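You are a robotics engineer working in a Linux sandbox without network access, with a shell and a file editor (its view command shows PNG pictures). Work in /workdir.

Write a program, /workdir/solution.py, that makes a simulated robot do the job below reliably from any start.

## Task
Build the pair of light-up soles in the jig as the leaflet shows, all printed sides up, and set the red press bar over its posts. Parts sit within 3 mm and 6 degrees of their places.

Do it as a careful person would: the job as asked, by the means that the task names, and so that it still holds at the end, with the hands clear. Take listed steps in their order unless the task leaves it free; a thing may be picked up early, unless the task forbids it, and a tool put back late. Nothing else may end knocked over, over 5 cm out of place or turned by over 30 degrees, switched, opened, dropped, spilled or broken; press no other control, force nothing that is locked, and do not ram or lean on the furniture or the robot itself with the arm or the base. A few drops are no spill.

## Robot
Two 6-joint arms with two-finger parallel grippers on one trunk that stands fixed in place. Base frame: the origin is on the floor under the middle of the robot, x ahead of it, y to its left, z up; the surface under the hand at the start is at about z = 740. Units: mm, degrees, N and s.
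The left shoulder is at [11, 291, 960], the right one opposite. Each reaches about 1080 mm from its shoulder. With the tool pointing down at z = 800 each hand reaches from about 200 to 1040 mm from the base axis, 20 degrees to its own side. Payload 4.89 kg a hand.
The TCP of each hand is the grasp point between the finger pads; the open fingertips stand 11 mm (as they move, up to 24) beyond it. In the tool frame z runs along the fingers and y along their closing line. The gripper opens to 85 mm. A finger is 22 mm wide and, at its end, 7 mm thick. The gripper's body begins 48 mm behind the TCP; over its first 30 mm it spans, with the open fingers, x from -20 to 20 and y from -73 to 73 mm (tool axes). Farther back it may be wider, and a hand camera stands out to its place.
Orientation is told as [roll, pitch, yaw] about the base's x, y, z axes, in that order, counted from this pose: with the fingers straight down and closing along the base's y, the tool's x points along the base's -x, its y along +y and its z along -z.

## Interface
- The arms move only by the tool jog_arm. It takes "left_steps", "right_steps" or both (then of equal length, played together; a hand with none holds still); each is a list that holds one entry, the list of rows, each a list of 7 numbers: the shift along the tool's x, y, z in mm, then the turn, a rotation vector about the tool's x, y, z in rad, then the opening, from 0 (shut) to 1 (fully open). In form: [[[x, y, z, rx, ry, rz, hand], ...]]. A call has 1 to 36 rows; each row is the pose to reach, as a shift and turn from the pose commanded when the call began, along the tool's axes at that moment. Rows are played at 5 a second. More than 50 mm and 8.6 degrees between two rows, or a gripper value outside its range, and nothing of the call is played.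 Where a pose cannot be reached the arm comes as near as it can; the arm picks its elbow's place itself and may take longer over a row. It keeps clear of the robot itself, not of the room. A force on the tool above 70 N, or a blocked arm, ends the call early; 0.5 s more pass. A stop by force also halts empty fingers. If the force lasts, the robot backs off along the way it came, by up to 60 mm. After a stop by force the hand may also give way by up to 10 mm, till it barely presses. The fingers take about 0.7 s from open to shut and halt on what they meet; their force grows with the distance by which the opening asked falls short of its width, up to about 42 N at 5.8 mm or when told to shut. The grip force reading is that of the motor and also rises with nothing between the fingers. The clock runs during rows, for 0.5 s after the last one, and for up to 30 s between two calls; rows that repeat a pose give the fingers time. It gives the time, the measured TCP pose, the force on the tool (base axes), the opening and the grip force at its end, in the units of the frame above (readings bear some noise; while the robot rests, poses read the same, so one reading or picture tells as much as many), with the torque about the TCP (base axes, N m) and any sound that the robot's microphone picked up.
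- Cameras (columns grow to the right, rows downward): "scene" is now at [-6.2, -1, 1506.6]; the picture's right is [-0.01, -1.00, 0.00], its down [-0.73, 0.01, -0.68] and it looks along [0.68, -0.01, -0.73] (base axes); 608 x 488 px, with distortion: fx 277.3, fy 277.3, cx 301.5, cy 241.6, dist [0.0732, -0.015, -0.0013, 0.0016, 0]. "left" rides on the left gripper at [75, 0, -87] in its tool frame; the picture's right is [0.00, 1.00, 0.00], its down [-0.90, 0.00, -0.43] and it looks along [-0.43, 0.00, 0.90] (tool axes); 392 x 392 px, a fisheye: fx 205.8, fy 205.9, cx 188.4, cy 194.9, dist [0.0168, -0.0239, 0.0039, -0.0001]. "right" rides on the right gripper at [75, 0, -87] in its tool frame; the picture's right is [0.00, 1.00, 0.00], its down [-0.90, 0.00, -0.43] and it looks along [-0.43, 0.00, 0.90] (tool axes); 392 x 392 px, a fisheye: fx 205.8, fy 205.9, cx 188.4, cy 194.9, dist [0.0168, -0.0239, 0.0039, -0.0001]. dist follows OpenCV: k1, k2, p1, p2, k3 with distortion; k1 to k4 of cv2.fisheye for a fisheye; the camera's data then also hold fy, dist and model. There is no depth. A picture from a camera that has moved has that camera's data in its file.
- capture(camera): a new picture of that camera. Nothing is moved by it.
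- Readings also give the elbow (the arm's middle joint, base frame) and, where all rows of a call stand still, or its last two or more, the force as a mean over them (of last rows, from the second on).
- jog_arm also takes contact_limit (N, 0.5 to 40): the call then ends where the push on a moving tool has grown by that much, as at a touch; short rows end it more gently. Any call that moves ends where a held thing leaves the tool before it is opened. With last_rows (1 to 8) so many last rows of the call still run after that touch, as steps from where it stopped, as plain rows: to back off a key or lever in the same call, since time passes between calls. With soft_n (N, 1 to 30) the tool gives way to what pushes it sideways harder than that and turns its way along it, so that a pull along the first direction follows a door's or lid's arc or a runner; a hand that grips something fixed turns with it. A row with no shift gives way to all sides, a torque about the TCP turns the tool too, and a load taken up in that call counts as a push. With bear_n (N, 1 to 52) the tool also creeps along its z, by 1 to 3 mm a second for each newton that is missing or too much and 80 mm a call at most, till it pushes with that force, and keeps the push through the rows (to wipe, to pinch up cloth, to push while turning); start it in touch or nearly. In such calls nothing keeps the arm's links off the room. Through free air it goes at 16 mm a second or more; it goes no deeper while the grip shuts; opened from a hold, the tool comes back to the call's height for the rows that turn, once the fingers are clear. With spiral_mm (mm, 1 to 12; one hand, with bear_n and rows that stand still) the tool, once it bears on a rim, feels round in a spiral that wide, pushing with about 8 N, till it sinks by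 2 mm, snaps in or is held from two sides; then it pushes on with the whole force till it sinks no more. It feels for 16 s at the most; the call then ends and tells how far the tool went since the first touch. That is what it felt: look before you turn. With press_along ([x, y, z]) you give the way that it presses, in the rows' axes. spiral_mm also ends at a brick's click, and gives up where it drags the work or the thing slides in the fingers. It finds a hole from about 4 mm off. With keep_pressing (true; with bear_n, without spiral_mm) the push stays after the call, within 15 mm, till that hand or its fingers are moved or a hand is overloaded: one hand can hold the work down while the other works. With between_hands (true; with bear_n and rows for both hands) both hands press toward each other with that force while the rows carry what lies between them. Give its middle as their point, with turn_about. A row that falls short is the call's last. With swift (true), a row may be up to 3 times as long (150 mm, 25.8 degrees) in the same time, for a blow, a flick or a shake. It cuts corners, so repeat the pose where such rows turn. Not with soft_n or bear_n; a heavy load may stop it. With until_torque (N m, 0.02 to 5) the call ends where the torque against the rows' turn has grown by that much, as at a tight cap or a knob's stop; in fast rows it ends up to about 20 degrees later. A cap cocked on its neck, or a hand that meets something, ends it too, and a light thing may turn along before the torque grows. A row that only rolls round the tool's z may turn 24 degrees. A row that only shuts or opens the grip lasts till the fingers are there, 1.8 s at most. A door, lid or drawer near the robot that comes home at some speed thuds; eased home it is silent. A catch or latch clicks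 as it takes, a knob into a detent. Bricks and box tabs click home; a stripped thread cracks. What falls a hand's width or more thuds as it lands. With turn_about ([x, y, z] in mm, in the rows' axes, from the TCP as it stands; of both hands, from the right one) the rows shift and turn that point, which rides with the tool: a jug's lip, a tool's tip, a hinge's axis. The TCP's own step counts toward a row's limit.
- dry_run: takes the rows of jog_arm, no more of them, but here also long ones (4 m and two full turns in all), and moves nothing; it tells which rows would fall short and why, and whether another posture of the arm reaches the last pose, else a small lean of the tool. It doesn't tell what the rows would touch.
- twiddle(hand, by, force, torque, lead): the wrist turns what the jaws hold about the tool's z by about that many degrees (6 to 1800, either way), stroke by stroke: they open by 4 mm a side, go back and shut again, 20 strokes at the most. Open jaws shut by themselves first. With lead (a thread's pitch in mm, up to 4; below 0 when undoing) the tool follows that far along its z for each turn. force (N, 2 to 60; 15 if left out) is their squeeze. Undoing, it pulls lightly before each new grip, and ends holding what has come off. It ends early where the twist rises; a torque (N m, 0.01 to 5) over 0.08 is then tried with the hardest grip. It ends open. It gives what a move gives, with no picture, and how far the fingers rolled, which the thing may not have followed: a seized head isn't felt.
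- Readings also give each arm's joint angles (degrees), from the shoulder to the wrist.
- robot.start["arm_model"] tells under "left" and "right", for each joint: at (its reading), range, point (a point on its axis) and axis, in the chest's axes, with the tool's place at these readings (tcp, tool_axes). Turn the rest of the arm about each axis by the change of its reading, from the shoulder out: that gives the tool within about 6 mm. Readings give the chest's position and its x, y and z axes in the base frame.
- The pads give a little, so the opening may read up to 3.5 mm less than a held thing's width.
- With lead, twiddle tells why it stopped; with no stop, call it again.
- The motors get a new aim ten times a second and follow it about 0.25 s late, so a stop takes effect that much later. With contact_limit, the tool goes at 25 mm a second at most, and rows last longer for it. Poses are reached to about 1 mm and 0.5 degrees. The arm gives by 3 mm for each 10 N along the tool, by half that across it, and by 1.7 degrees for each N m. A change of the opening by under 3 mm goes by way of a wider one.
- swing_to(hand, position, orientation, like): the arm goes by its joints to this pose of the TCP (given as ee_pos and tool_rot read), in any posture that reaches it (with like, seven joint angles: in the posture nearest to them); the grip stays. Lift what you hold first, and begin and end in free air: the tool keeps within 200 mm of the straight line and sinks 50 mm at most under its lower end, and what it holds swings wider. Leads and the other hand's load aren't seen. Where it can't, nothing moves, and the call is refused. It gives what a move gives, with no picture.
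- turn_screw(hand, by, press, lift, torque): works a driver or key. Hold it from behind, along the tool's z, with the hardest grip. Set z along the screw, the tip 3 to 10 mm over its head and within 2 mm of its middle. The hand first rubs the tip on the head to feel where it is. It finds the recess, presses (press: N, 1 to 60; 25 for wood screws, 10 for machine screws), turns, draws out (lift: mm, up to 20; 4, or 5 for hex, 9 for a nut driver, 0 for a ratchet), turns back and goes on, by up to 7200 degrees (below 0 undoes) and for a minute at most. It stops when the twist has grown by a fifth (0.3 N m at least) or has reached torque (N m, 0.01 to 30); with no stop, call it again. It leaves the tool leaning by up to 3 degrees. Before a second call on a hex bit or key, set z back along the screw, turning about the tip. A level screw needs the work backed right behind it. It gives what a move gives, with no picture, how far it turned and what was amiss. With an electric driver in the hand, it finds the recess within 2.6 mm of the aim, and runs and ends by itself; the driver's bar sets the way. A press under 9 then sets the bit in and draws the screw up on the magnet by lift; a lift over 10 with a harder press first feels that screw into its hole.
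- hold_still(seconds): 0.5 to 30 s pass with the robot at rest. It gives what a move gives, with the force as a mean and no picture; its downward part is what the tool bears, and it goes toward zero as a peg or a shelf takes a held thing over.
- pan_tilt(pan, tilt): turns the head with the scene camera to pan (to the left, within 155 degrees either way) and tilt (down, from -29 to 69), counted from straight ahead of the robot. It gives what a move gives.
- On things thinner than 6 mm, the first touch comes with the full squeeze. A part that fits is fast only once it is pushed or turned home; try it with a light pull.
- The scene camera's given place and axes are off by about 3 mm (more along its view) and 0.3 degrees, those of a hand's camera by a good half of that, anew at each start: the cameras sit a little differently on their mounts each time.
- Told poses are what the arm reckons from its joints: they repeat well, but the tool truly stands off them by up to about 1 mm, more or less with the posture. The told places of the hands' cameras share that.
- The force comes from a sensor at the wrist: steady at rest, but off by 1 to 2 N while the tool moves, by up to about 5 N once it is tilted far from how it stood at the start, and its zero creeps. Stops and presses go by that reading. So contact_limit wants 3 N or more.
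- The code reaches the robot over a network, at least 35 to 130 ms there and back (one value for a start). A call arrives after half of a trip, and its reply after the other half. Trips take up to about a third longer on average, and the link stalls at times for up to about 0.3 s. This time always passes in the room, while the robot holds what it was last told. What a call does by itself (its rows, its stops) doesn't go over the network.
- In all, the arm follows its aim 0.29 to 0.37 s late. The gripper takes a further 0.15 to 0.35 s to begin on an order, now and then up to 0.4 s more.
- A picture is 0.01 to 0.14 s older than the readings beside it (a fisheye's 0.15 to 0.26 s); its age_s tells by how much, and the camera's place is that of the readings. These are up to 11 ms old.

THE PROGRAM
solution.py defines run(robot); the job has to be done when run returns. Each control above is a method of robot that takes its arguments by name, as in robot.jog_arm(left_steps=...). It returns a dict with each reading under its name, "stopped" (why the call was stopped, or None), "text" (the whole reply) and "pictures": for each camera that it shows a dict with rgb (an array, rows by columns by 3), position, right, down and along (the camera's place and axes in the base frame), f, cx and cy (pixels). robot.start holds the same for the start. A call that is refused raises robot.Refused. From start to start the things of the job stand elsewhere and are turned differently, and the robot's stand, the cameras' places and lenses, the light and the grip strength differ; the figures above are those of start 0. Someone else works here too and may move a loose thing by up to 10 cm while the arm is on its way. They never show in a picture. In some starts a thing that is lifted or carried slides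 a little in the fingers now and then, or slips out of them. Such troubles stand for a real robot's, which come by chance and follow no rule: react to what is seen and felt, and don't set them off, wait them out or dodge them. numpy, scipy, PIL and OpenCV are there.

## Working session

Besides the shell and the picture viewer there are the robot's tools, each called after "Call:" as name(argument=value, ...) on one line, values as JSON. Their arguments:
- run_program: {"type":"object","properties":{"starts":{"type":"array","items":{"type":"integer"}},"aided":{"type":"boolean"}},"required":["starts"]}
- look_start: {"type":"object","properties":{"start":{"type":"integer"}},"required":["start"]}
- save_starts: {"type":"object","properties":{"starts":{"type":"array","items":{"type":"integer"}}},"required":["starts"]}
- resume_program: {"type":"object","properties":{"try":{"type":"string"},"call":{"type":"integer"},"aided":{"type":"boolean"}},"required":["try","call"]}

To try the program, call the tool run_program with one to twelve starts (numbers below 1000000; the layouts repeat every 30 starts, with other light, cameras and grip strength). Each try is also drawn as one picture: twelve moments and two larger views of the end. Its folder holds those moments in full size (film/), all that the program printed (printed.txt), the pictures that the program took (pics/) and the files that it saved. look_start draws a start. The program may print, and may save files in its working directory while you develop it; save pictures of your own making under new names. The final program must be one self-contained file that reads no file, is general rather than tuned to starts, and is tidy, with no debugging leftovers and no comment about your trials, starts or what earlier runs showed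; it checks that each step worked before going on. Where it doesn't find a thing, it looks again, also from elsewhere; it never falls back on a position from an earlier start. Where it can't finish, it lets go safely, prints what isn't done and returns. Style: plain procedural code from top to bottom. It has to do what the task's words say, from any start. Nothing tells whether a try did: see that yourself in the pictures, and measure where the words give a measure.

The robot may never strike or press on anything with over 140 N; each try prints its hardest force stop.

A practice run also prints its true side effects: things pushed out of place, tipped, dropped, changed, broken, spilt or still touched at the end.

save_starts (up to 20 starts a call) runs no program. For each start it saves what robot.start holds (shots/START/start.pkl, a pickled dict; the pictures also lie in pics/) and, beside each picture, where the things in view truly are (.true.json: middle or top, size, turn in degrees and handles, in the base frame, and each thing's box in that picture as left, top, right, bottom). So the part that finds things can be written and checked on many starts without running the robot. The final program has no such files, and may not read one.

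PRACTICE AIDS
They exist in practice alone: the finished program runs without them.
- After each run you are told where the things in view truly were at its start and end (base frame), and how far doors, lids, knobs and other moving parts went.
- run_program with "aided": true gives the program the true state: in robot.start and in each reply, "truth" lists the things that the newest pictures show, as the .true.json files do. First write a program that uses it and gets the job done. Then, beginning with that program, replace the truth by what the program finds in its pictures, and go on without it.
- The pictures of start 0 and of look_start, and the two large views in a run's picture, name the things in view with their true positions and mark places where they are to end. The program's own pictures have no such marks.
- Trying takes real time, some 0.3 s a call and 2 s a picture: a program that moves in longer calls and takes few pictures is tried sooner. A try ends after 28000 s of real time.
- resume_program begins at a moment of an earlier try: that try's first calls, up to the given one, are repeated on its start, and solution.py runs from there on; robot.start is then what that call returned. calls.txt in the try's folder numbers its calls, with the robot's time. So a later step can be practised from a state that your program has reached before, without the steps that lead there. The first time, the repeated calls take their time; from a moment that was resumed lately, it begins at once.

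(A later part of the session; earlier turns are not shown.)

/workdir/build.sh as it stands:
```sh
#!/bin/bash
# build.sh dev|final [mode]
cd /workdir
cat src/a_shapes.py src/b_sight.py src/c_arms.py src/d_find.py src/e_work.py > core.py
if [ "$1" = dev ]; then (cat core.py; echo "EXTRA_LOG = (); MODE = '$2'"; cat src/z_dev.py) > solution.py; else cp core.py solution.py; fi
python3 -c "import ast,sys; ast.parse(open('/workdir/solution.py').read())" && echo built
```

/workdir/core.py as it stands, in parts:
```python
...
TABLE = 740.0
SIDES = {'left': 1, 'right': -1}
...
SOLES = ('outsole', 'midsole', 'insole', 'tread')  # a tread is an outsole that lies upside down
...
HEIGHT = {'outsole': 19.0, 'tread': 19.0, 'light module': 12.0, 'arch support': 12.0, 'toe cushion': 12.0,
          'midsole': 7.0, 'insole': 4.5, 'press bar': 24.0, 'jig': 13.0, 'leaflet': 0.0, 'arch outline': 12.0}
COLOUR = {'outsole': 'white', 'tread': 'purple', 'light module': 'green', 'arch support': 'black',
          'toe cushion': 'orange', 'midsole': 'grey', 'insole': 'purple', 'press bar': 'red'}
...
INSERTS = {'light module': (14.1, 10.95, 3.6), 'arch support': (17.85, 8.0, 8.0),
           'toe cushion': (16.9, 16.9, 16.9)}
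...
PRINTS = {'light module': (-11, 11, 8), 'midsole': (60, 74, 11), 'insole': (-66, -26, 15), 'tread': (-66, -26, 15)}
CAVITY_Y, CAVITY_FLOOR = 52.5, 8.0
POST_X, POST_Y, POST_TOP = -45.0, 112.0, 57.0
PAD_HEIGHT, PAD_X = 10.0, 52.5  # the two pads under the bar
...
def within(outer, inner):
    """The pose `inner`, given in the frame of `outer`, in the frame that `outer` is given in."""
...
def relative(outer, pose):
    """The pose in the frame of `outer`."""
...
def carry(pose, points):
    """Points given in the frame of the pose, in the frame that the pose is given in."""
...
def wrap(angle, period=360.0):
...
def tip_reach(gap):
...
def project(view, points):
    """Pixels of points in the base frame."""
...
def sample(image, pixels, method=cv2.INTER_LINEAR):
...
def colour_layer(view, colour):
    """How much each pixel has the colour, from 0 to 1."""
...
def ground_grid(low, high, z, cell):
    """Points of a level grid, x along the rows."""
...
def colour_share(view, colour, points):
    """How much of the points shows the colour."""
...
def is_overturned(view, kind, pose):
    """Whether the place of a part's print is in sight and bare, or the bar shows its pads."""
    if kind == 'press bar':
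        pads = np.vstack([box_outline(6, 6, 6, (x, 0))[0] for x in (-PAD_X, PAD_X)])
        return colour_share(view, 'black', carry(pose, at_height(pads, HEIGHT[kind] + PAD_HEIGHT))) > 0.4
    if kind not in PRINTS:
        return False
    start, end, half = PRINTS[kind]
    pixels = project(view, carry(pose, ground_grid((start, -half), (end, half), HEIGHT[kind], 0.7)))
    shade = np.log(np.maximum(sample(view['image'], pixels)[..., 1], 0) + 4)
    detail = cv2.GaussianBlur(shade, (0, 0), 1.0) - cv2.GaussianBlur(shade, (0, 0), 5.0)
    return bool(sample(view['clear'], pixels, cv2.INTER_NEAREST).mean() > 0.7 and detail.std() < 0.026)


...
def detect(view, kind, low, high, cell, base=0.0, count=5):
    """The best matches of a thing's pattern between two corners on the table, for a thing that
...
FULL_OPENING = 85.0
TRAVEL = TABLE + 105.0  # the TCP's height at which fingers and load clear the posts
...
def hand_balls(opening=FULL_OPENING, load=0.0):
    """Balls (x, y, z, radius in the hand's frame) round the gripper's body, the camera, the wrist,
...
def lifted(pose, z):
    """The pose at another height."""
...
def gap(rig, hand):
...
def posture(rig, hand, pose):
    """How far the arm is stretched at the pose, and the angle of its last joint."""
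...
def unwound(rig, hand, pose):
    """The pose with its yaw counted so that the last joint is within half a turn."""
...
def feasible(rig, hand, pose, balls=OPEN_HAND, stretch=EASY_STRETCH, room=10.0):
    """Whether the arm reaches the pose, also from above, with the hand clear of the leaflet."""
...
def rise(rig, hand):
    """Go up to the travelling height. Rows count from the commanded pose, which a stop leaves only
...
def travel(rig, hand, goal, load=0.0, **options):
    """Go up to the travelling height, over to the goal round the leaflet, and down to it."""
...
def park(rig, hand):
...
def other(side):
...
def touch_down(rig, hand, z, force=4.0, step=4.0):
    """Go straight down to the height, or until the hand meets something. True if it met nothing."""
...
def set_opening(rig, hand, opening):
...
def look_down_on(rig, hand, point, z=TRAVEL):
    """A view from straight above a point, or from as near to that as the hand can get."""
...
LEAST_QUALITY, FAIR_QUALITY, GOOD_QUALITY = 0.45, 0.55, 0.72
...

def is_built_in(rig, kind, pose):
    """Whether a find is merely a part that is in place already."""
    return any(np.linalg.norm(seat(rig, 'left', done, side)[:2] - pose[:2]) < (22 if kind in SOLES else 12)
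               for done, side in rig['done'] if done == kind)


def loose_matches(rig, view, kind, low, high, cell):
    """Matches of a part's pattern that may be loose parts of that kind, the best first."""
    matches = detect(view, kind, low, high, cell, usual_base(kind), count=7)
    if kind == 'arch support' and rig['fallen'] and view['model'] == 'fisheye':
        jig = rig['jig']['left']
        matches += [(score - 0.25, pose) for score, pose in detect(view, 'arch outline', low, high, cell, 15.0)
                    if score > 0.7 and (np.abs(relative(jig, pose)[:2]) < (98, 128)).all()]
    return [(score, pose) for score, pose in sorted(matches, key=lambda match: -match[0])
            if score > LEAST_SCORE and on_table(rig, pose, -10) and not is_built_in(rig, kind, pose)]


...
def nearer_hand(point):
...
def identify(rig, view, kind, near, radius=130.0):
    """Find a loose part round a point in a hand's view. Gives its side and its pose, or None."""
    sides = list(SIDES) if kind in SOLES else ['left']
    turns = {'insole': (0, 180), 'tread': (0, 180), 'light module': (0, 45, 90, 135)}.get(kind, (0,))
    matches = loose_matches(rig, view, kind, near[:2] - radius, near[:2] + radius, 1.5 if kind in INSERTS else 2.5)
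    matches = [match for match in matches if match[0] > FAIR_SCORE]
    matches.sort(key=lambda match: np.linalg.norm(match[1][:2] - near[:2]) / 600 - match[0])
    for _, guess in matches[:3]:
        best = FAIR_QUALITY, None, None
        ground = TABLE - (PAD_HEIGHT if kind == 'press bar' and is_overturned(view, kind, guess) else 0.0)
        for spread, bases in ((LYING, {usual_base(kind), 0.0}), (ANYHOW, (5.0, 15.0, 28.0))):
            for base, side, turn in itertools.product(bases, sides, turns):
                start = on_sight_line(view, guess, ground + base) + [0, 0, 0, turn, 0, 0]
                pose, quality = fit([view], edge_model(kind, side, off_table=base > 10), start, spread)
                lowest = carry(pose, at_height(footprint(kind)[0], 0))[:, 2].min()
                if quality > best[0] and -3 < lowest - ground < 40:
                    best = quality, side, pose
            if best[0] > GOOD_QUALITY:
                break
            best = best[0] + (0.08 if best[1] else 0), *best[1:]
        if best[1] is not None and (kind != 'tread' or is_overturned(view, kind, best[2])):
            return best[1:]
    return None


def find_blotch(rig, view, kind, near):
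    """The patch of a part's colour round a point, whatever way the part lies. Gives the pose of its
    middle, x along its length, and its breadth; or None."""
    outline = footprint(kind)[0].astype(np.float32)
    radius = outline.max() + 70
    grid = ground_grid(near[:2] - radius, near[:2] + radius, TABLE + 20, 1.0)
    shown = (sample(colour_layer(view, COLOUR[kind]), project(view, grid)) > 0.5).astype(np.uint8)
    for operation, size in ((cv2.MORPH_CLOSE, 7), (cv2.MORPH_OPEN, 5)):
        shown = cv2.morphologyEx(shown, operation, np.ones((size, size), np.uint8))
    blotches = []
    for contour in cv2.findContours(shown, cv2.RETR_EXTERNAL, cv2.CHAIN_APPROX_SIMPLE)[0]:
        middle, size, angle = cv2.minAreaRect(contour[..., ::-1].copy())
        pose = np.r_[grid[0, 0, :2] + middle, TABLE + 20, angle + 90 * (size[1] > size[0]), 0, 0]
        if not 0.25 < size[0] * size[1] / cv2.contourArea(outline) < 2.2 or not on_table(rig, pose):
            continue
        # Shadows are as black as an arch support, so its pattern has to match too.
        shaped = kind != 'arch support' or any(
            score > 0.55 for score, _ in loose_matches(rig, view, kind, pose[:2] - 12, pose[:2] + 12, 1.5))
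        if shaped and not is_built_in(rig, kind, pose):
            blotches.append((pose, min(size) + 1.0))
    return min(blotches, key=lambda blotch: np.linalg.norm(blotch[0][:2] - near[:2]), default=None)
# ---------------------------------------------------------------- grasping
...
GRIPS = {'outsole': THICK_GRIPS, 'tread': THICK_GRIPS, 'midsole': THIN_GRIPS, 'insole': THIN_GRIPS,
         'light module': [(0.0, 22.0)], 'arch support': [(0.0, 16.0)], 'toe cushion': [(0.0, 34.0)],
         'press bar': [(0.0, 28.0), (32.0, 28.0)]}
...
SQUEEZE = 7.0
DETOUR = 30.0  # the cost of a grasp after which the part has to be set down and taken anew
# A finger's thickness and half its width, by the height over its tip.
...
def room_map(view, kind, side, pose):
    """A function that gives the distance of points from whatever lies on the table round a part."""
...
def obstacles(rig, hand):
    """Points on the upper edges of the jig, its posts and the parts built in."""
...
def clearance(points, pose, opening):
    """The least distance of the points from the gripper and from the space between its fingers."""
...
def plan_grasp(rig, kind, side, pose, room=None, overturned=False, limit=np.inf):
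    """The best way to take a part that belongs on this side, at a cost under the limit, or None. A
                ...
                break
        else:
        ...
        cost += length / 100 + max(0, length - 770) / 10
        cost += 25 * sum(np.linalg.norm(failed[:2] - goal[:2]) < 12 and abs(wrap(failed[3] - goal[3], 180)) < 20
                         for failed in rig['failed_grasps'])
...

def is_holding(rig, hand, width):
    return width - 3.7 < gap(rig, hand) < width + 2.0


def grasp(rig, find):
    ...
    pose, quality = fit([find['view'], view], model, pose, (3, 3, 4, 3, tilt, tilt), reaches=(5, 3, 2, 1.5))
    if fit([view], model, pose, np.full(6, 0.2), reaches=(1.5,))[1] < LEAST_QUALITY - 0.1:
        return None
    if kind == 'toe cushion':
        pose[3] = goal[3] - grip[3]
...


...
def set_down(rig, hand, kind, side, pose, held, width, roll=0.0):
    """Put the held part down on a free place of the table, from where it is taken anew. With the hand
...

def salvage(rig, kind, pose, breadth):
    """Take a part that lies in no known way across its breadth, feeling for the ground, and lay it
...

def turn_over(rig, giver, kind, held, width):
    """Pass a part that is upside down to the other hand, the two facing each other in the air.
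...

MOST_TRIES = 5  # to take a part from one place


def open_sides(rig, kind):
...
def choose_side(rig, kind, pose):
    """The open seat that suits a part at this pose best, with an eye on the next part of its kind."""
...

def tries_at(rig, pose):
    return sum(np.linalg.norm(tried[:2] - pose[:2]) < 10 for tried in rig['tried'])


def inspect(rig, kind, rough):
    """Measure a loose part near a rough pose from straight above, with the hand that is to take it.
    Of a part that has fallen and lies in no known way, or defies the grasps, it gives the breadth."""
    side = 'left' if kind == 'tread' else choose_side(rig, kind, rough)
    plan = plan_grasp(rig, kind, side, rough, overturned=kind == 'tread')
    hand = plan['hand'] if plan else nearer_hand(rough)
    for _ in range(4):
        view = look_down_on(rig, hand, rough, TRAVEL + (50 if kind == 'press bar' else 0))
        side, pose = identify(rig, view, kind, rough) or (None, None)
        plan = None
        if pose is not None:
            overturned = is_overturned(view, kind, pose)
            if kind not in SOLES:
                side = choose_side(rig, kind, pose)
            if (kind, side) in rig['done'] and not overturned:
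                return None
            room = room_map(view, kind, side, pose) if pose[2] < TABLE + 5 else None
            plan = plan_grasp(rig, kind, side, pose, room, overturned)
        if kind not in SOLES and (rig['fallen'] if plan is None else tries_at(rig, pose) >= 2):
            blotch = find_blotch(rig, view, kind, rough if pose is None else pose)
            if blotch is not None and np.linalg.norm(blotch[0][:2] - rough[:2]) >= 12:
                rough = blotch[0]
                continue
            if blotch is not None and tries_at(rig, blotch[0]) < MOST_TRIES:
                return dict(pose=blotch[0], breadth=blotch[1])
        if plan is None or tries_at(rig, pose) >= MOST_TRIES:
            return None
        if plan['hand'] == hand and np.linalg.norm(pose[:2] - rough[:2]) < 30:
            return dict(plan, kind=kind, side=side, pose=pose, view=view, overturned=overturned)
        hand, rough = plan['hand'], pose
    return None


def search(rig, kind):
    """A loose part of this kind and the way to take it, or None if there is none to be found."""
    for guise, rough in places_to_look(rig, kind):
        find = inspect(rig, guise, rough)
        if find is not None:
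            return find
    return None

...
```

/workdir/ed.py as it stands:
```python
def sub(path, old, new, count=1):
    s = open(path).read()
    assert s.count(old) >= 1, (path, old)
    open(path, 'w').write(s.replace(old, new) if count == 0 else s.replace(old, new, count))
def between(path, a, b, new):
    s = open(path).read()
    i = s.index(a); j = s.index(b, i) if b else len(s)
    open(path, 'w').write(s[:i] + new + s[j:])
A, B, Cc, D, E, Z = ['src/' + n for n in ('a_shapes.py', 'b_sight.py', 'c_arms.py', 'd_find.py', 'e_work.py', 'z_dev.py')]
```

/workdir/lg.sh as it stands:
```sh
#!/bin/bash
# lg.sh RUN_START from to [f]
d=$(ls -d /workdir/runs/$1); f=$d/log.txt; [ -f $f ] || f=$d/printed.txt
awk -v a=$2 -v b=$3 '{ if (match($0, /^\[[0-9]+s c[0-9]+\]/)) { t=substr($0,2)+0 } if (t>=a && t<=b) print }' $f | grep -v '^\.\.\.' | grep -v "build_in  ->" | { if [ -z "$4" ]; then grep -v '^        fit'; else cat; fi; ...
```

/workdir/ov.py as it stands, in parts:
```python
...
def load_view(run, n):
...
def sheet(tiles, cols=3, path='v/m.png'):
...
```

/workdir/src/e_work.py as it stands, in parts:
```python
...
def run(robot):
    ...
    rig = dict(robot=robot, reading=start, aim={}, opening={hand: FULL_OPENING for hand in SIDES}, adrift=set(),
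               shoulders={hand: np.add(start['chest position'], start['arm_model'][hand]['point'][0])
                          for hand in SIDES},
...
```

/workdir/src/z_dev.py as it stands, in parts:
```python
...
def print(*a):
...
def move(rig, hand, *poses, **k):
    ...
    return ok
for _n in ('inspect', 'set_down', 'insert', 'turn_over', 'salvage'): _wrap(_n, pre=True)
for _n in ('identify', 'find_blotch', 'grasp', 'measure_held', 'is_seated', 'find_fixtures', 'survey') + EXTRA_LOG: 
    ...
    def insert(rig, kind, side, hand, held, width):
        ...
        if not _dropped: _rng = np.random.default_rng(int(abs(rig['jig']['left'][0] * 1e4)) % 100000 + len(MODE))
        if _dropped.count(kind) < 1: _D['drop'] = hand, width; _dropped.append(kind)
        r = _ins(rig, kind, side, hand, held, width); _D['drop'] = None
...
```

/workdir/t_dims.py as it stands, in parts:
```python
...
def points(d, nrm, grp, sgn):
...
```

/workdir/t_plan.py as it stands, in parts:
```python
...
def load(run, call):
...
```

Call:
run_program(starts=[0,2,3,5,8,11,13,22], aided=true)

```text
start 0: the program ran to its end; ended at 579 s after 320 calls; force stops 0; side effects: none; picture: runs/015_start0/film.png
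truly, at the start (base frame, mm): left outsole middle [746.0, -147.0, 749.0], turned -100.0 degrees; light module middle [838.0, 73.0, 746.0], turned 161.0 degrees; arch support middle [765.0, -350.0, 746.0], turned -150.0 degrees; toe cushion middle [782.0, -6.0, 746.0], turned -85.0 degrees; left midsole middle [574.0, 403.0, 759.0], turned -109.0 degrees; left insole middle [639.0, -348.0, 758.0], turned -95.0 degrees; right outsole middle [767.0, 232.0, 749.0], turned -112.0 degrees; light module middle [769.0, 394.0, 746.0], turned -139.0 degrees; arch support middle [927.0, -232.0, 746.0], turned 124.0 degrees; toe cushion middle [942.0, -307.0, 746.0], turned -72.0 degrees; right midsole middle [644.0, -255.0, 759.0], turned -92.0 degrees; right insole middle [602.0, 492.0, 758.0], turned -106.0 degrees; press bar middle [699.0, -503.0, 752.0], turned -34.0 degrees; wooden rest middle [639.0, -301.0, 748.0], turned -93.0 degrees
truly, at the end (base frame, mm): left outsole middle [665.0, 103.0, 757.0], turned -90.0 degrees; light module middle [611.0, 102.0, 758.0], turned 91.0 degrees; arch support middle [677.0, -55.0, 761.0], turned -124.0 degrees; toe cushion middle [782.0, -6.0, 746.0], turned -85.0 degrees; left midsole middle [574.0, 403.0, 759.0], turned -109.0 degrees; left insole middle [639.0, -348.0, 758.0], turned -95.0 degrees; right outsole middle [665.0, -3.0, 757.0], turned -90.0 degrees; light module middle [611.0, -2.0, 758.0], turned -90.0 degrees; arch support middle [654.0, 103.0, 758.0], turned 90.0 degrees; toe cushion middle [942.0, -307.0, 746.0], turned -72.0 degrees; right midsole middle [644.0, -255.0, 759.0], turned -92.0 degrees; right insole middle [602.0, 492.0, 758.0], turned -106.0 degrees; press bar middle [699.0, -503.0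, 752.0], turned -34.0 degrees; wooden rest middle [585.0, 448.0, 748.0], turned -108.0 degrees; wooden rest middle [639.0, -301.0, 748.0], turned -93.0 degrees
Not done (dev) arch support [574s c319]
Not done: right arch support, left toe cushion, right toe cushion, left midsole, right midsole, left insole, right insole, press bar
END [579s c320] 5 done; views 104 cpu 54

start 2: the program ran to its end; ended at 1080 s after 519 calls; force stops 0; side effects: none; picture: runs/015_start2/film.png
truly, at the start (base frame, mm): left outsole middle [608.0, -69.0, 749.0], turned -96.0 degrees; light module middle [438.0, 491.0, 746.0], turned -94.0 degrees; arch support middle [796.0, -63.0, 746.0], turned 107.0 degrees; toe cushion middle [756.0, -162.0, 746.0], turned -14.0 degrees; left midsole middle [728.0, 308.0, 759.0], turned -81.0 degrees; left insole middle [611.0, -293.0, 758.0], turned -87.0 degrees; right outsole middle [417.0, 220.0, 749.0], turned -93.0 degrees; light module middle [730.0, 51.0, 746.0], turned 86.0 degrees; arch support middle [734.0, 135.0, 746.0], turned -62.0 degrees; toe cushion middle [802.0, -256.0, 746.0], turned -123.0 degrees; right midsole middle [605.0, -200.0, 759.0], turned -84.0 degrees; right insole middle [711.0, 399.0, 758.0], turned -78.0 degrees; press bar middle [564.0, -377.0, 752.0], turned -178.0 degrees; wooden rest middle [605.0, -247.0, 748.0], turned -86.0 degrees; wooden rest middle [717.0, 353.0, 748.0], turned -79.0 degrees; leaflet middle [950.0, 92.0, 873.0], turned -92.0 degrees
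truly, at the end (base frame, mm): left outsole middle [760.0, 246.0, 753.0], turned -114.0 degrees; light module middle [561.0, 48.0, 758.0], turned -89.0 degrees; arch support middle [750.0, 250.0, 756.0], turned 70.0 degrees; toe cushion middle [790.0, 19.0, 746.0], turned -13.0 degrees; left midsole middle [735.0, 324.0, 759.0], turned -89.0 degrees; left insole middle [611.0, -293.0, 758.0], turned -87.0 degrees; right outsole middle [615.0, 47.0, 757.0], turned -90.0 degrees; light module middle [711.0, 268.0, 756.0], turned 66.0 degrees; arch support middle [603.0, 48.0, 758.0], turned -90.0 degrees; toe cushion middle [645.0, 165.0, 754.0], turned 86.0 degrees; right midsole middle [605.0, -200.0, 759.0], turned -84.0 degrees; right insole middle [711.0, 399.0, 758.0], turned -78.0 degrees; press bar middle [564.0, -377.0, 752.0], turned -178.0 degrees; wooden rest middle [717.0, 353.0, 748.0], turned -79.0 degrees
Not done (dev) toe cushion [1072s c516]
Not done: left toe cushion, right toe cushion, left midsole, right midsole, left insole, right insole, press bar
END [1080s c519] 6 done; views 106 cpu 142

start 3: the program ran to its end; ended at 408 s after 221 calls; force stops 0; side effects: none; picture: runs/015_start3/film.png
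truly, at the start (base frame, mm): left outsole middle [556.0, -99.0, 749.0], turned -90.0 degrees; light module middle [794.0, 212.0, 746.0], turned -88.0 degrees; arch support middle [735.0, 94.0, 746.0], turned 21.0 degrees; toe cushion middle [828.0, -303.0, 746.0], turned -17.0 degrees; left midsole middle [660.0, 454.0, 759.0], turned -60.0 degrees; left insole middle [549.0, -302.0, 758.0], turned -85.0 degrees; right outsole middle [585.0, 306.0, 749.0], turned 106.0 degrees; light module middle [726.0, 289.0, 746.0], turned -100.0 degrees; arch support middle [798.0, 106.0, 746.0], turned -1.0 degrees; toe cushion middle [520.0, -421.0, 746.0], turned 142.0 degrees; right midsole middle [538.0, -210.0, 759.0], turned -82.0 degrees; right insole middle [611.0, 533.0, 758.0], turned -57.0 degrees; press bar middle [759.0, -97.0, 752.0], turned 91.0 degrees; wooden rest middle [540.0, -256.0, 748.0], turned -83.0 degrees; leaflet middle [943.0, 138.0, 873.0], turned -90.0 degrees; wooden rest middle [633.0, 492.0, 748.0], turned -58.0 degrees
truly, at the end (base frame, mm): left outsole middle [615.0, 153.0, 757.0], turned -90.0 degrees; light module middle [561.0, 152.0, 758.0], turned -90.0 degrees; arch support middle [735.0, 94.0, 746.0], turned 21.0 degrees; toe cushion middle [828.0, -303.0, 746.0], turned -17.0 degrees; left midsole middle [660.0, 454.0, 759.0], turned -60.0 degrees; left insole middle [549.0, -302.0, 758.0], turned -85.0 degrees; right outsole middle [615.0, 48.0, 757.0], turned -90.0 degrees; light module middle [567.0, 50.0, 762.0], turned -75.0 degrees; arch support middle [798.0, 106.0, 746.0], turned -1.0 degrees; toe cushion middle [520.0, -421.0, 746.0], turned 142.0 degrees; right midsole middle [538.0, -210.0, 759.0], turned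 -82.0 degrees; right insole middle [611.0, 533.0, 758.0], turned -57.0 degrees; press bar middle [759.0, -97.0, 752.0], turned 91.0 degrees; wooden rest middle [633.0, 492.0, 748.0], turned -58.0 degrees; wooden rest middle [540.0, -256.0, 748.0], turned -83.0 degrees
Not done (dev) light module [404s c220]
Not done: right light module, left arch support, right arch support, left toe cushion, right toe cushion, left midsole, right midsole, left insole, right insole, press bar
END [408s c221] 3 done; views 55 cpu 14

start 5: the program ran to its end; ended at 872 s after 497 calls; force stops 0; side effects: none; picture: runs/015_start5/film.png
truly, at the start (base frame, mm): left outsole middle [644.0, -123.0, 749.0], turned -103.0 degrees; light module middle [919.0, 365.0, 746.0], turned 22.0 degrees; arch support middle [773.0, -221.0, 746.0], turned 108.0 degrees; toe cushion middle [846.0, -61.0, 746.0], turned 3.0 degrees; left midsole middle [617.0, 386.0, 759.0], turned -94.0 degrees; left insole middle [616.0, -352.0, 758.0], turned -81.0 degrees; right outsole middle [570.0, 252.0, 749.0], turned 95.0 degrees; light module middle [789.0, 316.0, 746.0], turned -11.0 degrees; arch support middle [783.0, -100.0, 746.0], turned 130.0 degrees; toe cushion middle [839.0, -330.0, 746.0], turned 111.0 degrees; right midsole middle [599.0, -261.0, 759.0], turned -78.0 degrees; right insole middle [621.0, 478.0, 758.0], turned -91.0 degrees; press bar middle [724.0, -513.0, 752.0], turned -26.0 degrees; wooden rest middle [605.0, -307.0, 748.0], turned -79.0 degrees; wooden rest middle [616.0, 432.0, 748.0], turned -92.0 degrees
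truly, at the end (base frame, mm): left outsole middle [715.0, 103.0, 757.0], turned -90.0 degrees; left insole middle [714.0, 102.0, 766.0], turned -90.0 degrees; right outsole middle [716.0, -3.0, 757.0], turned -90.0 degrees; right insole middle [715.0, -2.0, 766.0], turned -90.0 degrees; press bar middle [670.0, 50.0, 780.0], turned 90.0 degrees; wooden rest middle [616.0, 432.0, 748.0], turned -92.0 degrees; wooden rest middle [605.0, -307.0, 748.0], turned -79.0 degrees
END [872s c497] 13 done; views 111 cpu 42

start 8: the program ran to its end; ended at 1076 s after 586 calls; force stops 0; side effects: none; picture: runs/015_start8/film.png
truly, at the start (base frame, mm): left outsole middle [550.0, -77.0, 749.0], turned -108.0 degrees; light module middle [735.0, 278.0, 746.0], turned 39.0 degrees; arch support middle [495.0, 62.0, 746.0], turned -150.0 degrees; toe cushion middle [719.0, -132.0, 746.0], turned -37.0 degrees; left midsole middle [560.0, 435.0, 759.0], turned -106.0 degrees; left insole middle [543.0, -292.0, 758.0], turned -85.0 degrees; right outsole middle [529.0, 268.0, 749.0], turned -82.0 degrees; light module middle [676.0, 264.0, 746.0], turned 161.0 degrees; arch support middle [782.0, -308.0, 746.0], turned 86.0 degrees; toe cushion middle [621.0, -455.0, 746.0], turned 125.0 degrees; right midsole middle [533.0, -200.0, 759.0], turned -82.0 degrees; right insole middle [583.0, 525.0, 758.0], turned -103.0 degrees; press bar middle [640.0, -390.0, 752.0], turned 0.0 degrees; wooden rest middle [535.0, -246.0, 748.0], turned -84.0 degrees; leaflet middle [926.0, 29.0, 873.0], turned -95.0 degrees
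truly, at the end (base frame, mm): left outsole middle [616.0, 152.0, 757.0], turned -90.0 degrees; left midsole middle [615.0, 152.0, 760.0], turned -90.0 degrees; left insole middle [615.0, 152.0, 766.0], turned -90.0 degrees; right outsole middle [616.0, 47.0, 757.0], turned -90.0 degrees; right midsole middle [615.0, 47.0, 760.0], turned -90.0 degrees; right insole middle [615.0, 47.0, 766.0], turned -90.0 degrees; press bar middle [570.0, 100.0, 780.0], turned 90.0 degrees; wooden rest middle [569.0, 481.0, 748.0], turned -104.0 degrees; wooden rest middle [535.0, -246.0, 748.0], turned -84.0 degrees
END [1076s c586] 13 done; views 123 cpu 56

start 11: the program ran to its end; ended at 1002 s after 501 calls; force stops 0; side effects: none; picture: runs/015_start11/film.png
truly, at the start (base frame, mm): left outsole middle [619.0, -68.0, 749.0], turned -104.0 degrees; light module middle [879.0, 570.0, 746.0], turned -93.0 degrees; arch support middle [917.0, -286.0, 746.0], turned 10.0 degrees; toe cushion middle [791.0, 37.0, 746.0], turned -126.0 degrees; left midsole middle [580.0, 498.0, 759.0], turned -81.0 degrees; left insole middle [579.0, -289.0, 758.0], turned -82.0 degrees; right outsole middle [639.0, 345.0, 749.0], turned -85.0 degrees; light module middle [794.0, 142.0, 746.0], turned 99.0 degrees; arch support middle [778.0, -30.0, 746.0], turned 156.0 degrees; toe cushion middle [737.0, -455.0, 746.0], turned 24.0 degrees; right midsole middle [564.0, -198.0, 759.0], turned -79.0 degrees; right insole middle [563.0, 589.0, 758.0], turned -78.0 degrees; press bar middle [773.0, -372.0, 752.0], turned 1.0 degrees; wooden rest middle [568.0, -244.0, 748.0], turned -81.0 degrees; leaflet middle [987.0, 122.0, 873.0], turned -90.0 degrees
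truly, at the end (base frame, mm): left outsole middle [665.0, 202.0, 757.0], turned -90.0 degrees; light module middle [611.0, 202.0, 758.0], turned -89.0 degrees; arch support middle [654.0, 202.0, 758.0], turned 90.0 degrees; toe cushion middle [791.0, 37.0, 746.0], turned -126.0 degrees; left midsole middle [580.0, 498.0, 759.0], turned -81.0 degrees; left insole middle [579.0, -289.0, 758.0], turned -82.0 degrees; right outsole middle [665.0, 97.0, 757.0], turned -90.0 degrees; light module middle [611.0, 98.0, 758.0], turned 90.0 degrees; arch support middle [450.0, 196.0, 748.0], turned 98.0 degrees; toe cushion middle [737.0, -455.0, 746.0], turned 24.0 degrees; right midsole middle [564.0, -198.0, 759.0], turned -79.0 degrees; right insole middle [563.0, 589.0, 758.0], turned -78.0 degrees; press bar middle [773.0, -372.0, 752.0], turned 1.0 degrees; wooden rest middle [569.0, 543.0, 748.0], turned -79.0 degrees; wooden rest middle [568.0, -244.0, 748.0], turned -81.0 degrees
Not done (dev) arch support [998s c500]
Not done: right arch support, left toe cushion, right toe cushion, left midsole, right midsole, left insole, right insole, press bar
END [1002s c501] 5 done; views 154 cpu 79

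start 13: the program ran to its end; ended at 963 s after 445 calls; force stops 0; side effects: none; picture: runs/015_start13/film.png
truly, at the start (base frame, mm): left outsole middle [689.0, -21.0, 749.0], turned 111.0 degrees; light module middle [784.0, 555.0, 746.0], turned 134.0 degrees; arch support middle [842.0, -204.0, 746.0], turned 111.0 degrees; toe cushion middle [760.0, -404.0, 746.0], turned 76.0 degrees; left midsole middle [582.0, 459.0, 759.0], turned -93.0 degrees; left insole middle [591.0, -250.0, 758.0], turned -90.0 degrees; right outsole middle [521.0, 335.0, 749.0], turned -102.0 degrees; light module middle [695.0, 303.0, 746.0], turned -100.0 degrees; arch support middle [844.0, -81.0, 746.0], turned -54.0 degrees; toe cushion middle [727.0, -204.0, 746.0], turned 91.0 degrees; right midsole middle [588.0, -157.0, 759.0], turned -87.0 degrees; right insole middle [584.0, 552.0, 758.0], turned -90.0 degrees; press bar middle [576.0, -335.0, 752.0], turned -3.0 degrees; wooden rest middle [587.0, -203.0, 748.0], turned -88.0 degrees; leaflet middle [940.0, 250.0, 873.0], turned -83.0 degrees; wooden rest middle [580.0, 505.0, 748.0], turned -91.0 degrees
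truly, at the end (base frame, mm): left outsole middle [615.0, 203.0, 757.0], turned -90.0 degrees; light module middle [732.0, 85.0, 770.0], turned -3.0 degrees; arch support middle [669.0, 149.0, 761.0], turned -166.0 degrees; toe cushion middle [656.0, 202.0, 758.0], turned 106.0 degrees; left midsole middle [582.0, 459.0, 759.0], turned -93.0 degrees; left insole middle [591.0, -250.0, 758.0], turned -90.0 degrees; right outsole middle [733.0, 141.0, 759.0], turned -16.0 degrees; light module middle [562.0, 203.0, 758.0], turned -89.0 degrees; arch support middle [605.0, 202.0, 758.0], turned -90.0 degrees; toe cushion middle [656.0, 98.0, 754.0], turned 72.0 degrees; right midsole middle [588.0, -157.0, 759.0], turned -87.0 degrees; right insole middle [584.0, 552.0, 758.0], turned -90.0 degrees; press bar middle [576.0, -335.0, 752.0], turned -3.0 degrees; wooden rest middle [580.0, 505.0, 748.0], turned -91.0 degrees
Not done (dev) toe cushion [960s c444]
Not done: right toe cushion, left midsole, right midsole, left insole, right insole, press bar
END [964s c445] 7 done; views 115 cpu 77

start 22: the program ran to its end; ended at 930 s after 516 calls; force stops 0; side effects: none; picture: runs/015_start22/film.png
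truly, at the start (base frame, mm): left outsole middle [421.0, -28.0, 749.0], turned -64.0 degrees; light module middle [729.0, 194.0, 746.0], turned -157.0 degrees; arch support middle [752.0, -147.0, 746.0], turned 37.0 degrees; toe cushion middle [745.0, 84.0, 746.0], turned 165.0 degrees; left midsole middle [698.0, 383.0, 759.0], turned -66.0 degrees; left insole middle [570.0, -354.0, 758.0], turned -88.0 degrees; right outsole middle [572.0, 244.0, 749.0], turned -97.0 degrees; light module middle [774.0, 264.0, 746.0], turned 112.0 degrees; arch support middle [680.0, -155.0, 746.0], turned -46.0 degrees; toe cushion middle [790.0, -332.0, 746.0], turned 76.0 degrees; right midsole middle [564.0, -262.0, 759.0], turned -85.0 degrees; right insole middle [658.0, 467.0, 758.0], turned -63.0 degrees; press bar middle [478.0, -484.0, 752.0], turned 28.0 degrees; wooden rest middle [564.0, -308.0, 748.0], turned -87.0 degrees; wooden rest middle [675.0, 424.0, 748.0], turned -64.0 degrees; leaflet middle [958.0, 55.0, 873.0], turned -92.0 degrees
truly, at the end (base frame, mm): left outsole middle [616.0, 102.0, 757.0], turned -90.0 degrees; left insole middle [616.0, 102.0, 766.0], turned -90.0 degrees; right outsole middle [615.0, -3.0, 757.0], turned -90.0 degrees; right insole middle [616.0, -2.0, 766.0], turned -90.0 degrees; press bar middle [570.0, 50.0, 780.0], turned -90.0 degrees; wooden rest middle [675.0, 424.0, 748.0], turned -64.0 degrees; wooden rest middle [564.0, -308.0, 748.0], turned -87.0 degrees
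END [930s c516] 13 done; views 111 cpu 51
```

```bash
cd /workdir && cat > after.sh <<'EOF'
#!/bin/bash
# after.sh RUN_START N : key lines after the last DROP
f=$(ls -d /workdir/runs/$1)/log.txt; n=$(grep -n DROP $f | tail -1 | cut -d: -f1)
tail -n +$n $f | grep -E "identify|find_blotch|grasp |> salvage|salvage  ->|> set_down|is_seated|inspect  -> \{|truth|insert  ->|STOP" | grep -v "truth \[\]" | sed -E 's/ c[0-9]+\]/]/; s/\.([0-9])[0-9]/.\1/g; s/ T \[[^]]*\]//; s/light module/mod/; s/arch support/arch/; s/toe cushion/cush/; s/ kind=.*//; s/want.*gap/gap/' | awk '/truth/ { if ($0==lt) next; lt=$0 } {print}' | tr -s ' ' | cut -c1-135 | head -${2:-20}
EOF
chmod +x after.sh; ./after.sh 015_start13 17; echo; ./after.sh 015_start2 12
```

```text
[428s] insert -> False 
[434s] is_seated [right cush left] -> False 
 truth [('toe cushi', [671.0, 111.0, 763.0], 180.0, 0), ('toe cushi', [727.0, -204.0, 746.0], 181.0, 0)]
[438s] identify [cush] -> [left (672.3 109.8 753.5 -0.0 5.9 7.1)] 
[438s] find_blotch [cush] -> [(672.9 109.9 760 135 0 0) 34.2] 
[444s] identify [cush] -> [left (670.6 109.7 758.3 -0.2 2.4 -5.7)] 
[444s] find_blotch [cush] -> [(671.2 110.8 760 180 0 0) 33.0] 
[444s] inspect -> {pose=(671.2 110.8 760 180 0 0) breadth=33.0} 
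[444s] > salvage [ cush (671.2 110.8 760 180 0 0) 33.0] {}
 move left touch STOP (671.5 110.9 778.4 -0.2 0 -0.1) gap 46.2 
[469s] > set_down [ left cush left (671.2 110.8 740 -0 0 0) (0 0 -32.2 0 0 0) 38.4 0.0] {}
 move left touch STOP (789.9 120.4 786.5 -0.1 -0.2 -0.2) gap 36.7 
[480s] salvage -> (790 120 740 0.0 0 0) 
[486s] identify [cush] -> [left (789.5 119.6 754.8 -0.2 1.5 4.3)] 
 truth [('toe cushi', [790.0, 118.0, 759.0], 181.0, 7), ('toe cushi', [727.0, -204.0, 746.0], 181.0, 0)]
[486s] inspect -> {hand=left grip=(0 0 29.8 -15 0 0) width=34.0 opening=43.0 direct=True cost=6.8
[497s] grasp [] -> (-0.0 -0.0 -31.2 14.9 4.0 1.8) 

[363s] insert -> False 
[369s] is_seated [right cush left] -> False 
 truth [('toe cushi', [756.0, -162.0, 746.0], 76.0, 0), ('toe cushi', [664.0, 130.0, 769.0], -34.0, 28)]
[374s] identify [cush] -> [left (664.8 128.1 764.3 -0.1 -5.4 -23.1)] 
[385s] identify [cush] -> [left (664.0 130.3 766.1 0.5 -5.1 6.7)] 
[385s] inspect -> {hand=left grip=(0 0 29.8 -15 0 0) width=34.0 opening=43.0 direct=True cost=5.6
[398s] grasp [] -> None 
[403s] identify [cush] -> [left (663.1 133.5 764.0 -0.0 -1.6 -1.5)] 
 truth [('toe cushi', [756.0, -162.0, 746.0], 76.0, 0), ('toe cushi', [663.0, 134.0, 768.0], -32.0, 29)]
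[403s] inspect -> {hand=left grip=(0 0 29.8 15 0 0) width=34.0 opening=43.0 direct=True cost=6.0
[417s] grasp [] -> None 
[422s] identify [cush] -> [left (662.5 138.4 762.0 -0.9 -4.3 6.2)] 
```

```bash
cd /workdir && W=130 ./lg.sh 015_start3 225 300 | grep -E "identify|find_blotch|grasp |salvage|is_seated|entered|offset|insert  ->" | sed -E 's/\.([0-9])[0-9]/.\1/g; s/light module/mod/' | cut -c1-110| tail -12; echo; ./after.sh 015_start11 400 | grep -v "None\|STOP\|inspect" | tail -22 | head -14; echo; ./after.sh 015_start0 400 | grep -v "None" | tail -5
```

```text
[266s c144]   identify [mod] -> [left (451.0 22.0 740.8 0.6 -0.0 0)] 
[276s c150]   grasp [] -> (-0.2 -0.1 -30.5 0.0 0.1 0.1) 
      entered 5.1 of 5.0 goal [561.6 152.1 782.8  -0.2  -0.2   0.  ] off [ 0.2  0.3 -0.0]
[288s c155]   insert  -> True 
      offset [-0.2   0.1 -0.0  0.3  0.2  0.2] 0.7
[296s c162]   is_seated [left mod left] -> True 
[298s c164]   identify [mod] -> [left (726.8 288.3 740.9 170.2 0.0 -0)] 

[731s] salvage -> (510 -60 740 -0.1 0 0) 
 truth [('arch supp', [654.0, 202.0, 758.0], 180.0, 0), ('arch supp', [511.0, -34.0, 748.0], 2.0, 90)]
[734s] find_blotch [arch] -> [(510.6 -34.8 760 180 0 0) 13.0] 
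[737s] find_blotch [arch] -> [(510.3 -33.2 760 180 0 0) 12.0] 
[737s] > salvage [ arch (510.3 -33.2 760 180 0 0) 12.0] {}
[750s] > set_down [ right arch right (510.3 -33.2 740 -0 0 0) (0 0 -33.8 0 0 0) 11.6 50.0] {}
[768s] salvage -> (450 80 740 -0.1 0 0) 
[779s] identify [arch] -> [left (554.1 103.8 768.5 90.8 -1.8 45.1)] 
 truth [('arch supp', [654.0, 202.0, 758.0], 180.0, 0), ('arch supp', [447.0, 106.0, 748.0], 188.0, 90)]
 truth [('arch supp', [447.0, 106.0, 748.0], 188.0, 90)]
 truth [('arch supp', [654.0, 202.0, 758.0], 180.0, 0), ('arch supp', [447.0, 106.0, 748.0], 188.0, 90)]
[790s] find_blotch [arch] -> [(447.7 106.5 760 2.6 0 0) 12.4] 
[790s] > salvage [ arch (447.7 106.5 760 2.6 0 0) 12.4] {}
[804s] > set_down [ left arch right (447.7 106.5 740 2.6 0 0) (0 0 -33.8 0 0 0) 11.6 50.0] {}

 truth [('arch supp', [677.0, -55.0, 761.0], -34.0, 90)]
 truth [('arch supp', [677.0, -55.0, 761.0], -34.0, 90), ('arch supp', [654.0, 103.0, 758.0], 180.0, 0)]
[433s] identify [arch] -> [left (753.2 107.6 762.6 88.1 31.8 11.6)] 
[497s] identify [arch] -> [left (755.6 92.2 773.1 90.8 -8.8 -4.6)] 
[567s] identify [arch] -> [left (638.4 -432.4 755.0 144.1 -2.2 -11.0)] 
```

```bash
cd /workdir && W=150 ./lg.sh 015_start3 300 345 | grep -E "identify|find_blotch|grasp |salvage|is_seated|entered|offset|insert  ->|measure_held|spiral|bear" | sed -E 's/\.([0-9])[0-9]/.\1/g; s/light module/mod/' | cut -c1-120| head -14; ./after.sh 015_start11 400 | grep "salvage \[\|truth" | grep -o "salvage.*\|\[[0-9., ]*\], [0-9.-]*, [0-9]*)\]$" | tr '\n' ' ' | cut -c1-900
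```

```text
[307s c170]   grasp [] -> (-0.3 0.1 -30.9 179.9 0.0 -0.1) 
[310s c171]   insert  -> False 
      offset [ 2.4  1.2 -2.5  9.9 -1.9  1.5] 0.5
[319s c177]   is_seated [left mod right] -> False 
[321s c179]   identify [mod] -> [left (568.3 50.1 757.1 12.8 -10.5 5.6)] 
[330s c183]   identify [mod] -> None 
[330s c183]   find_blotch [mod] -> None 
[338s c187]   identify [mod] -> None 
[338s c187]   find_blotch [mod] -> None 
[345s c193]   identify [mod] -> None 
[345s c193]   find_blotch [mod] -> None 
salvage [ arch (761.4 -7.7 760 12.5 0 0) 12.3] {} salvage [ arch (749.5 -92.6 760 180 0 0) 12.0] {} salvage [ arch (510.3 -33.2 760 180 0 0) 12.0] {} [447.0, 106.0, 748.0], 188.0, 90)] [447.0, 106.0, 748.0], 188.0, 90)] [447.0, 106.0, 748.0], 188.0, 90)] salvage [ arch (447.7 106.5 760 2.6 0 0) 12.4] {} [450.0, 196.0, 748.0], 188.0, 90)] [450.0, 196.0, 748.0], 188.0, 90)] [450.0, 196.0, 748.0], 188.0, 90)] 
```

```bash
cd /workdir && W=150 ./lg.sh 015_start3 319 331 f | grep "fit\|inspect" | cut -c1-90 | tail -4; python3 - <<'EOF'
import pickle, re, numpy as np, cv2, core as C, ov
run='runs/015_start3'
rig,(kind,rough),n = pickle.load(open(f'{run}/rig177.pkl','rb'))
tiles=[]
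for k in (n+1,n+2):
    v,pic=ov.load_view(run,k); print(k, np.round(pic['position']), [(round(s,2),np.round(p[:2])) for s,p in C.detect(v,kind,np.array([500,0]),np.array([640,100]),1.5,count=2)])
    c=C.project(v,np.array([567,50,765.])); s=3.5; M=np.array([[s,0,150-s*c[0]],[0,s,150-s*c[1]]])
    tiles+=[cv2.warpAffine(np.clip(x,0,255).astype(np.uint8),M,(300,300),flags=cv2.INTER_CUBIC) for x in (v['image'], np.repeat(C.colour_layer(v,'green')[...,None]*255,3,2))]
    print(v['image'][int(c[1])-11,int(c[0])], v['image'][int(c[1])+11,int(c[0])])
ov.sheet(tiles,4)
EOF
```

```text
        fit [38] (566.02 46.6 749.24 49.58 -8.19 -4.69) q=0.49
        fit [38] (561.4 39.69 733.23 109.71 7.61 -6.18) q=0.41
        fit [38] (567.08 46.65 750.15 151.78 9.9 -7.75) q=0.52
[330s c183]   inspect  -> None 
38 [616.  98. 933.] [(0.7, array([563.,  44.])), (0.06, array([538.,  50.]))]
[ 49.935894 128.40001  107.71654 ] [166.85896 211.20001 185.51181]
39 [568.  51. 931.] [(0.06, array([551.,  48.])), (0.03, array([586.,  53.]))]
[174.02655 202.01439 186.87059] [214.38052 220.14388 228.     ]
```

View /workdir/v/m.png

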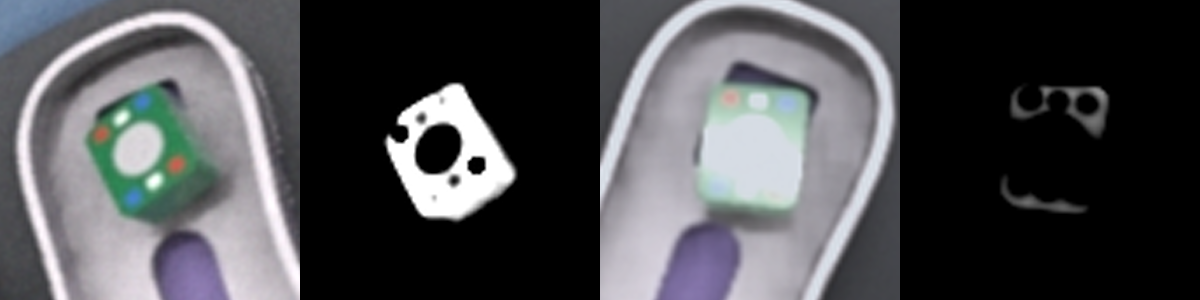

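```bash
cd /workdir && python3 - <<'EOF'
from ed import *
between(E, "def salvage(", "def turn_over(", '''def nudge(rig, pose):
    """Drag a part that is hemmed in a little way into the open, with the shut fingers on top of it.
    Gives its new place, or None."""
    walls = obstacles(rig, 'left')
    if is_over_jig(rig, pose):
        walls = walls[walls[:, 2] > TABLE + HEIGHT['jig'] + 3]
    ends = [within([*pose[:2], TABLE + RIM_TOP + 2 + tip_reach(2), yaw], [15, 0, 0]) for yaw in range(0, 360, 20)]
    end = max(ends, key=lambda point: np.linalg.norm(walls[:, :2] - point[:2], axis=1).min())
    for hand, turn in itertools.product((nearer_hand(pose), other(nearer_hand(pose))), (90, -90)):
        start = unwound(rig, hand, within(end, [-12, 0, 0, turn]))
        if feasible(rig, hand, start, hand_balls(2)) and clearance(obstacles(rig, hand), start, 2) > 1:
            park(rig, other(hand))
            travel(rig, hand, lifted(start, start[2] + 28), opening=2, rest=2)
            if not touch_down(rig, hand, TABLE + 5 + tip_reach(2), force=3.0):
                move(rig, hand, np.r_[end[:2], rig['aim'][hand][2:]], step=1.5, rest=2, bear_n=4.0)
            rise(rig, hand)
            return lifted(end, TABLE)
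    return None


def salvage(rig, kind, pose, breadth):
    """Take a part that lies in no known way, feeling for the ground, and lay it flat on the table. An
    insert on its edge is taken by its ends and tipped. Gives the part's new place, or None."""
    on_edge = breadth < min(GRIPS[kind][0][1] - 1.5, 21)
    by_ends = on_edge and kind in INSERTS
    span = 2 * INSERTS[kind][0] if by_ends else breadth
    opening = min(span + 13, FULL_OPENING)
    ground = TABLE + is_over_jig(rig, pose) * (1.5 + (HEIGHT['jig'] if kind in INSERTS else RIM_TOP))
    ways = []
    for hand, turn, along in itertools.product(SIDES, (0, 180), (0,) if kind in INSERTS else (0, 35, -35)):
        low = unwound(rig, hand, within(lifted(pose, ground), [along, 0, tip_reach(opening), turn + 90 * by_ends]))
        if feasible(rig, hand, low, hand_balls(opening)) and clearance(obstacles(rig, hand), low, opening) > 1:
            ways.append((np.abs(posture(rig, hand, low)).sum() + 10 * abs(along), hand, low))
    if not ways or tries_at(rig, pose) == MOST_TRIES - 1:
        return nudge(rig, pose)
    _, hand, low = min(ways, key=lambda way: way[0])
    park(rig, other(hand))
    travel(rig, hand, lifted(low, TRAVEL), opening=opening)
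    move(rig, hand, lifted(low, low[2] + 45), step=15.0)
    touch_down(rig, hand, low[2] - 1, force=3.0)
    move(rig, hand, rig['aim'][hand] + [0, 0, 3.5 + tip_reach(span) - tip_reach(opening), 0, 0, 0])
    move(rig, hand, opening=0.0, rest=7)
    width = gap(rig, hand)
    if not 3 < width < span + 3:
        set_opening(rig, hand, opening)
        rise(rig, hand)
        return None
    move(rig, hand, rig['aim'][hand] + [0, 0, 15, 0, 0, 0], step=5.0)
    held = relative(within([0, 0, 15, 0, TIPPING * by_ends], [0, 0, tip_reach(width)]), np.zeros(6))
    return set_down(rig, hand, kind, open_sides(rig, kind)[0], np.r_[pose[:2], TABLE, low[3:]], held, width,
                    TIPPING if on_edge and not by_ends else 0.0)


''')
sub(E, "DETOUR = 30.0", "TIPPING = 52.0  # the turn after which a part that stood on its edge falls flat\nMOST_TRIES = 6  # to take a part from one place\nDETOUR = 30.0")
sub(E, "\nMOST_TRIES = 5  # to take a part from one place\n", "")
between(E, "def tries_at(", "def search(", '''def inspect(rig, kind, rough):
    """Measure a loose part near a rough pose from above, with the hand that is to take it. Of a part
    that lies in no known way or defies the grasps, it gives just the place and the breadth."""
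    side = 'left' if kind == 'tread' else choose_side(rig, kind, rough)
    plan = plan_grasp(rig, kind, side, rough, overturned=kind == 'tread')
    hand = plan['hand'] if plan else nearer_hand(rough)
    height = TRAVEL + (50 if kind == 'press bar' else 0)
    for _ in range(4):
        view = look_down_on(rig, hand, rough, height)
        found = identify(rig, view, kind, rough)
        blotch = find_blotch(rig, view, kind, rough) if rig['fallen'] and not found and kind not in SOLES else None
        if blotch and np.linalg.norm(blotch['pose'][:2] - rough[:2]) >= 12:
            rough = blotch['pose']
            continue
        if blotch:
            return blotch
        if not found:  # glare may hide it from straight above
            view = look_down_on(rig, hand, rough[:2] + [-45, 45 * SIDES[hand]], height)
            found = identify(rig, view, kind, rough)
        if not found:
            return None
        side, pose = found
        overturned = is_overturned(view, kind, pose)
        if kind not in SOLES:
            side = choose_side(rig, kind, pose)
        if (kind, side) in rig['done'] and not overturned:
            return None
        room = room_map(view, kind, side, pose) if pose[2] < TABLE + 5 else None
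        plan = plan_grasp(rig, kind, side, pose, room, overturned)
        if (plan and plan['hand'] != hand) or np.linalg.norm(pose[:2] - rough[:2]) > 30:
            hand, rough = plan['hand'] if plan else hand, pose
        elif kind not in SOLES and (not plan or tries_at(rig, pose) >= 3):
            return find_blotch(rig, view, kind, pose) or dict(pose=pose, breadth=GRIPS[kind][0][1])
        else:
            return plan and dict(plan, kind=kind, side=side, pose=pose, view=view, overturned=overturned)
    return None


''')
sub(E, "        if find is not None:\n            return find\n", "        if find is not None and tries_at(rig, find['pose']) < MOST_TRIES:\n            return find\n")
sub(E, "def is_holding(", '''def tries_at(rig, pose):
    return sum(np.linalg.norm(tried[:2] - pose[:2]) < 10 for tried in rig['tried'])


def is_holding(''')
sub(E, "abs(wrap(failed[3] - goal[3], 180)) < 20", "abs(wrap(failed[3] - goal[3])) < 20")
sub(E, "reaches=(1.5,))[1] < LEAST_QUALITY - 0.1:\n", "reaches=(1.5,))[1] < LEAST_QUALITY - 0.1:\n        rig['failed_grasps'].append(goal)\n")
sub(A, "CAVITY_Y, CAVITY_FLOOR = 52.5, 8.0\n", "CAVITY_Y, CAVITY_FLOOR, RIM_TOP = 52.5, 8.0, 27.0\n")
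sub(D, "def is_built_in(", '''def is_over_jig(rig, pose):
    return bool((np.abs(relative(rig['jig']['left'], pose)[:2]) < (98, 128)).all())


def is_built_in(''')
sub(D, "        jig = rig['jig']['left']\n", "")
sub(D, "if score > 0.7 and (np.abs(relative(jig, pose)[:2]) < (98, 128)).all()]", "if score > 0.7 and is_over_jig(rig, pose)]")
sub(D, "-3 < lowest - ground < 40:", "-3 < lowest - ground < 40 and np.abs(pose[4:]).max() < 35:")
sub(D, "blotches.append((pose, min(size) + 1.0))", "blotches.append(dict(pose=pose, breadth=min(size) + 1.0))")
sub(D, "np.linalg.norm(blotch[0][:2] - near[:2])", "np.linalg.norm(blotch['pose'][:2] - near[:2])")
sub(B, '''    pixels = project(view, carry(pose, ground_grid((start, -half), (end, half), HEIGHT[kind], 0.7)))
    shade = np.log(np.maximum(sample(view['image'], pixels)[..., 1], 0) + 4)
''', '''    points = carry(pose, ground_grid((start, -half), (end, half), HEIGHT[kind], 0.7))
    shade = np.log(np.maximum(sample(view['image'], project(view, points))[..., 1], 0) + 4)
''')
sub(B, "    return bool(sample(view['clear'], pixels, cv2.INTER_NEAREST).mean() > 0.7 and detail.std() < 0.026)", "    return colour_share(view, COLOUR[kind], points.reshape(-1, 3)) > 0.6 and detail.std() < 0.026")
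sub(Z, "('inspect', 'set_down', 'insert', 'turn_over', 'salvage')", "('inspect', 'set_down', 'insert', 'turn_over', 'salvage', 'nudge')")
sub(Z, "if _dropped.count(kind) < 1:", "if _dropped.count(kind) < 1 and (kind in INSERTS or 'all' in MODE):")
EOF
grep -n "_dropped" src/z_dev.py | cut -c1-150; ./build.sh dev drop2; python3 -m pyflakes core.py 2>/dev/null | head
```

```text
81:    _ins, _step, _dropped = insert, do_step, []
84:        if not _dropped: _rng = np.random.default_rng(int(abs(rig['jig']['left'][0] * 1e4)) % 100000 + len(MODE))
85:        if _dropped.count(kind) < 1 and (kind in INSERTS or 'all' in MODE): _D['drop'] = hand, width; _dropped.append(kind)
built
```

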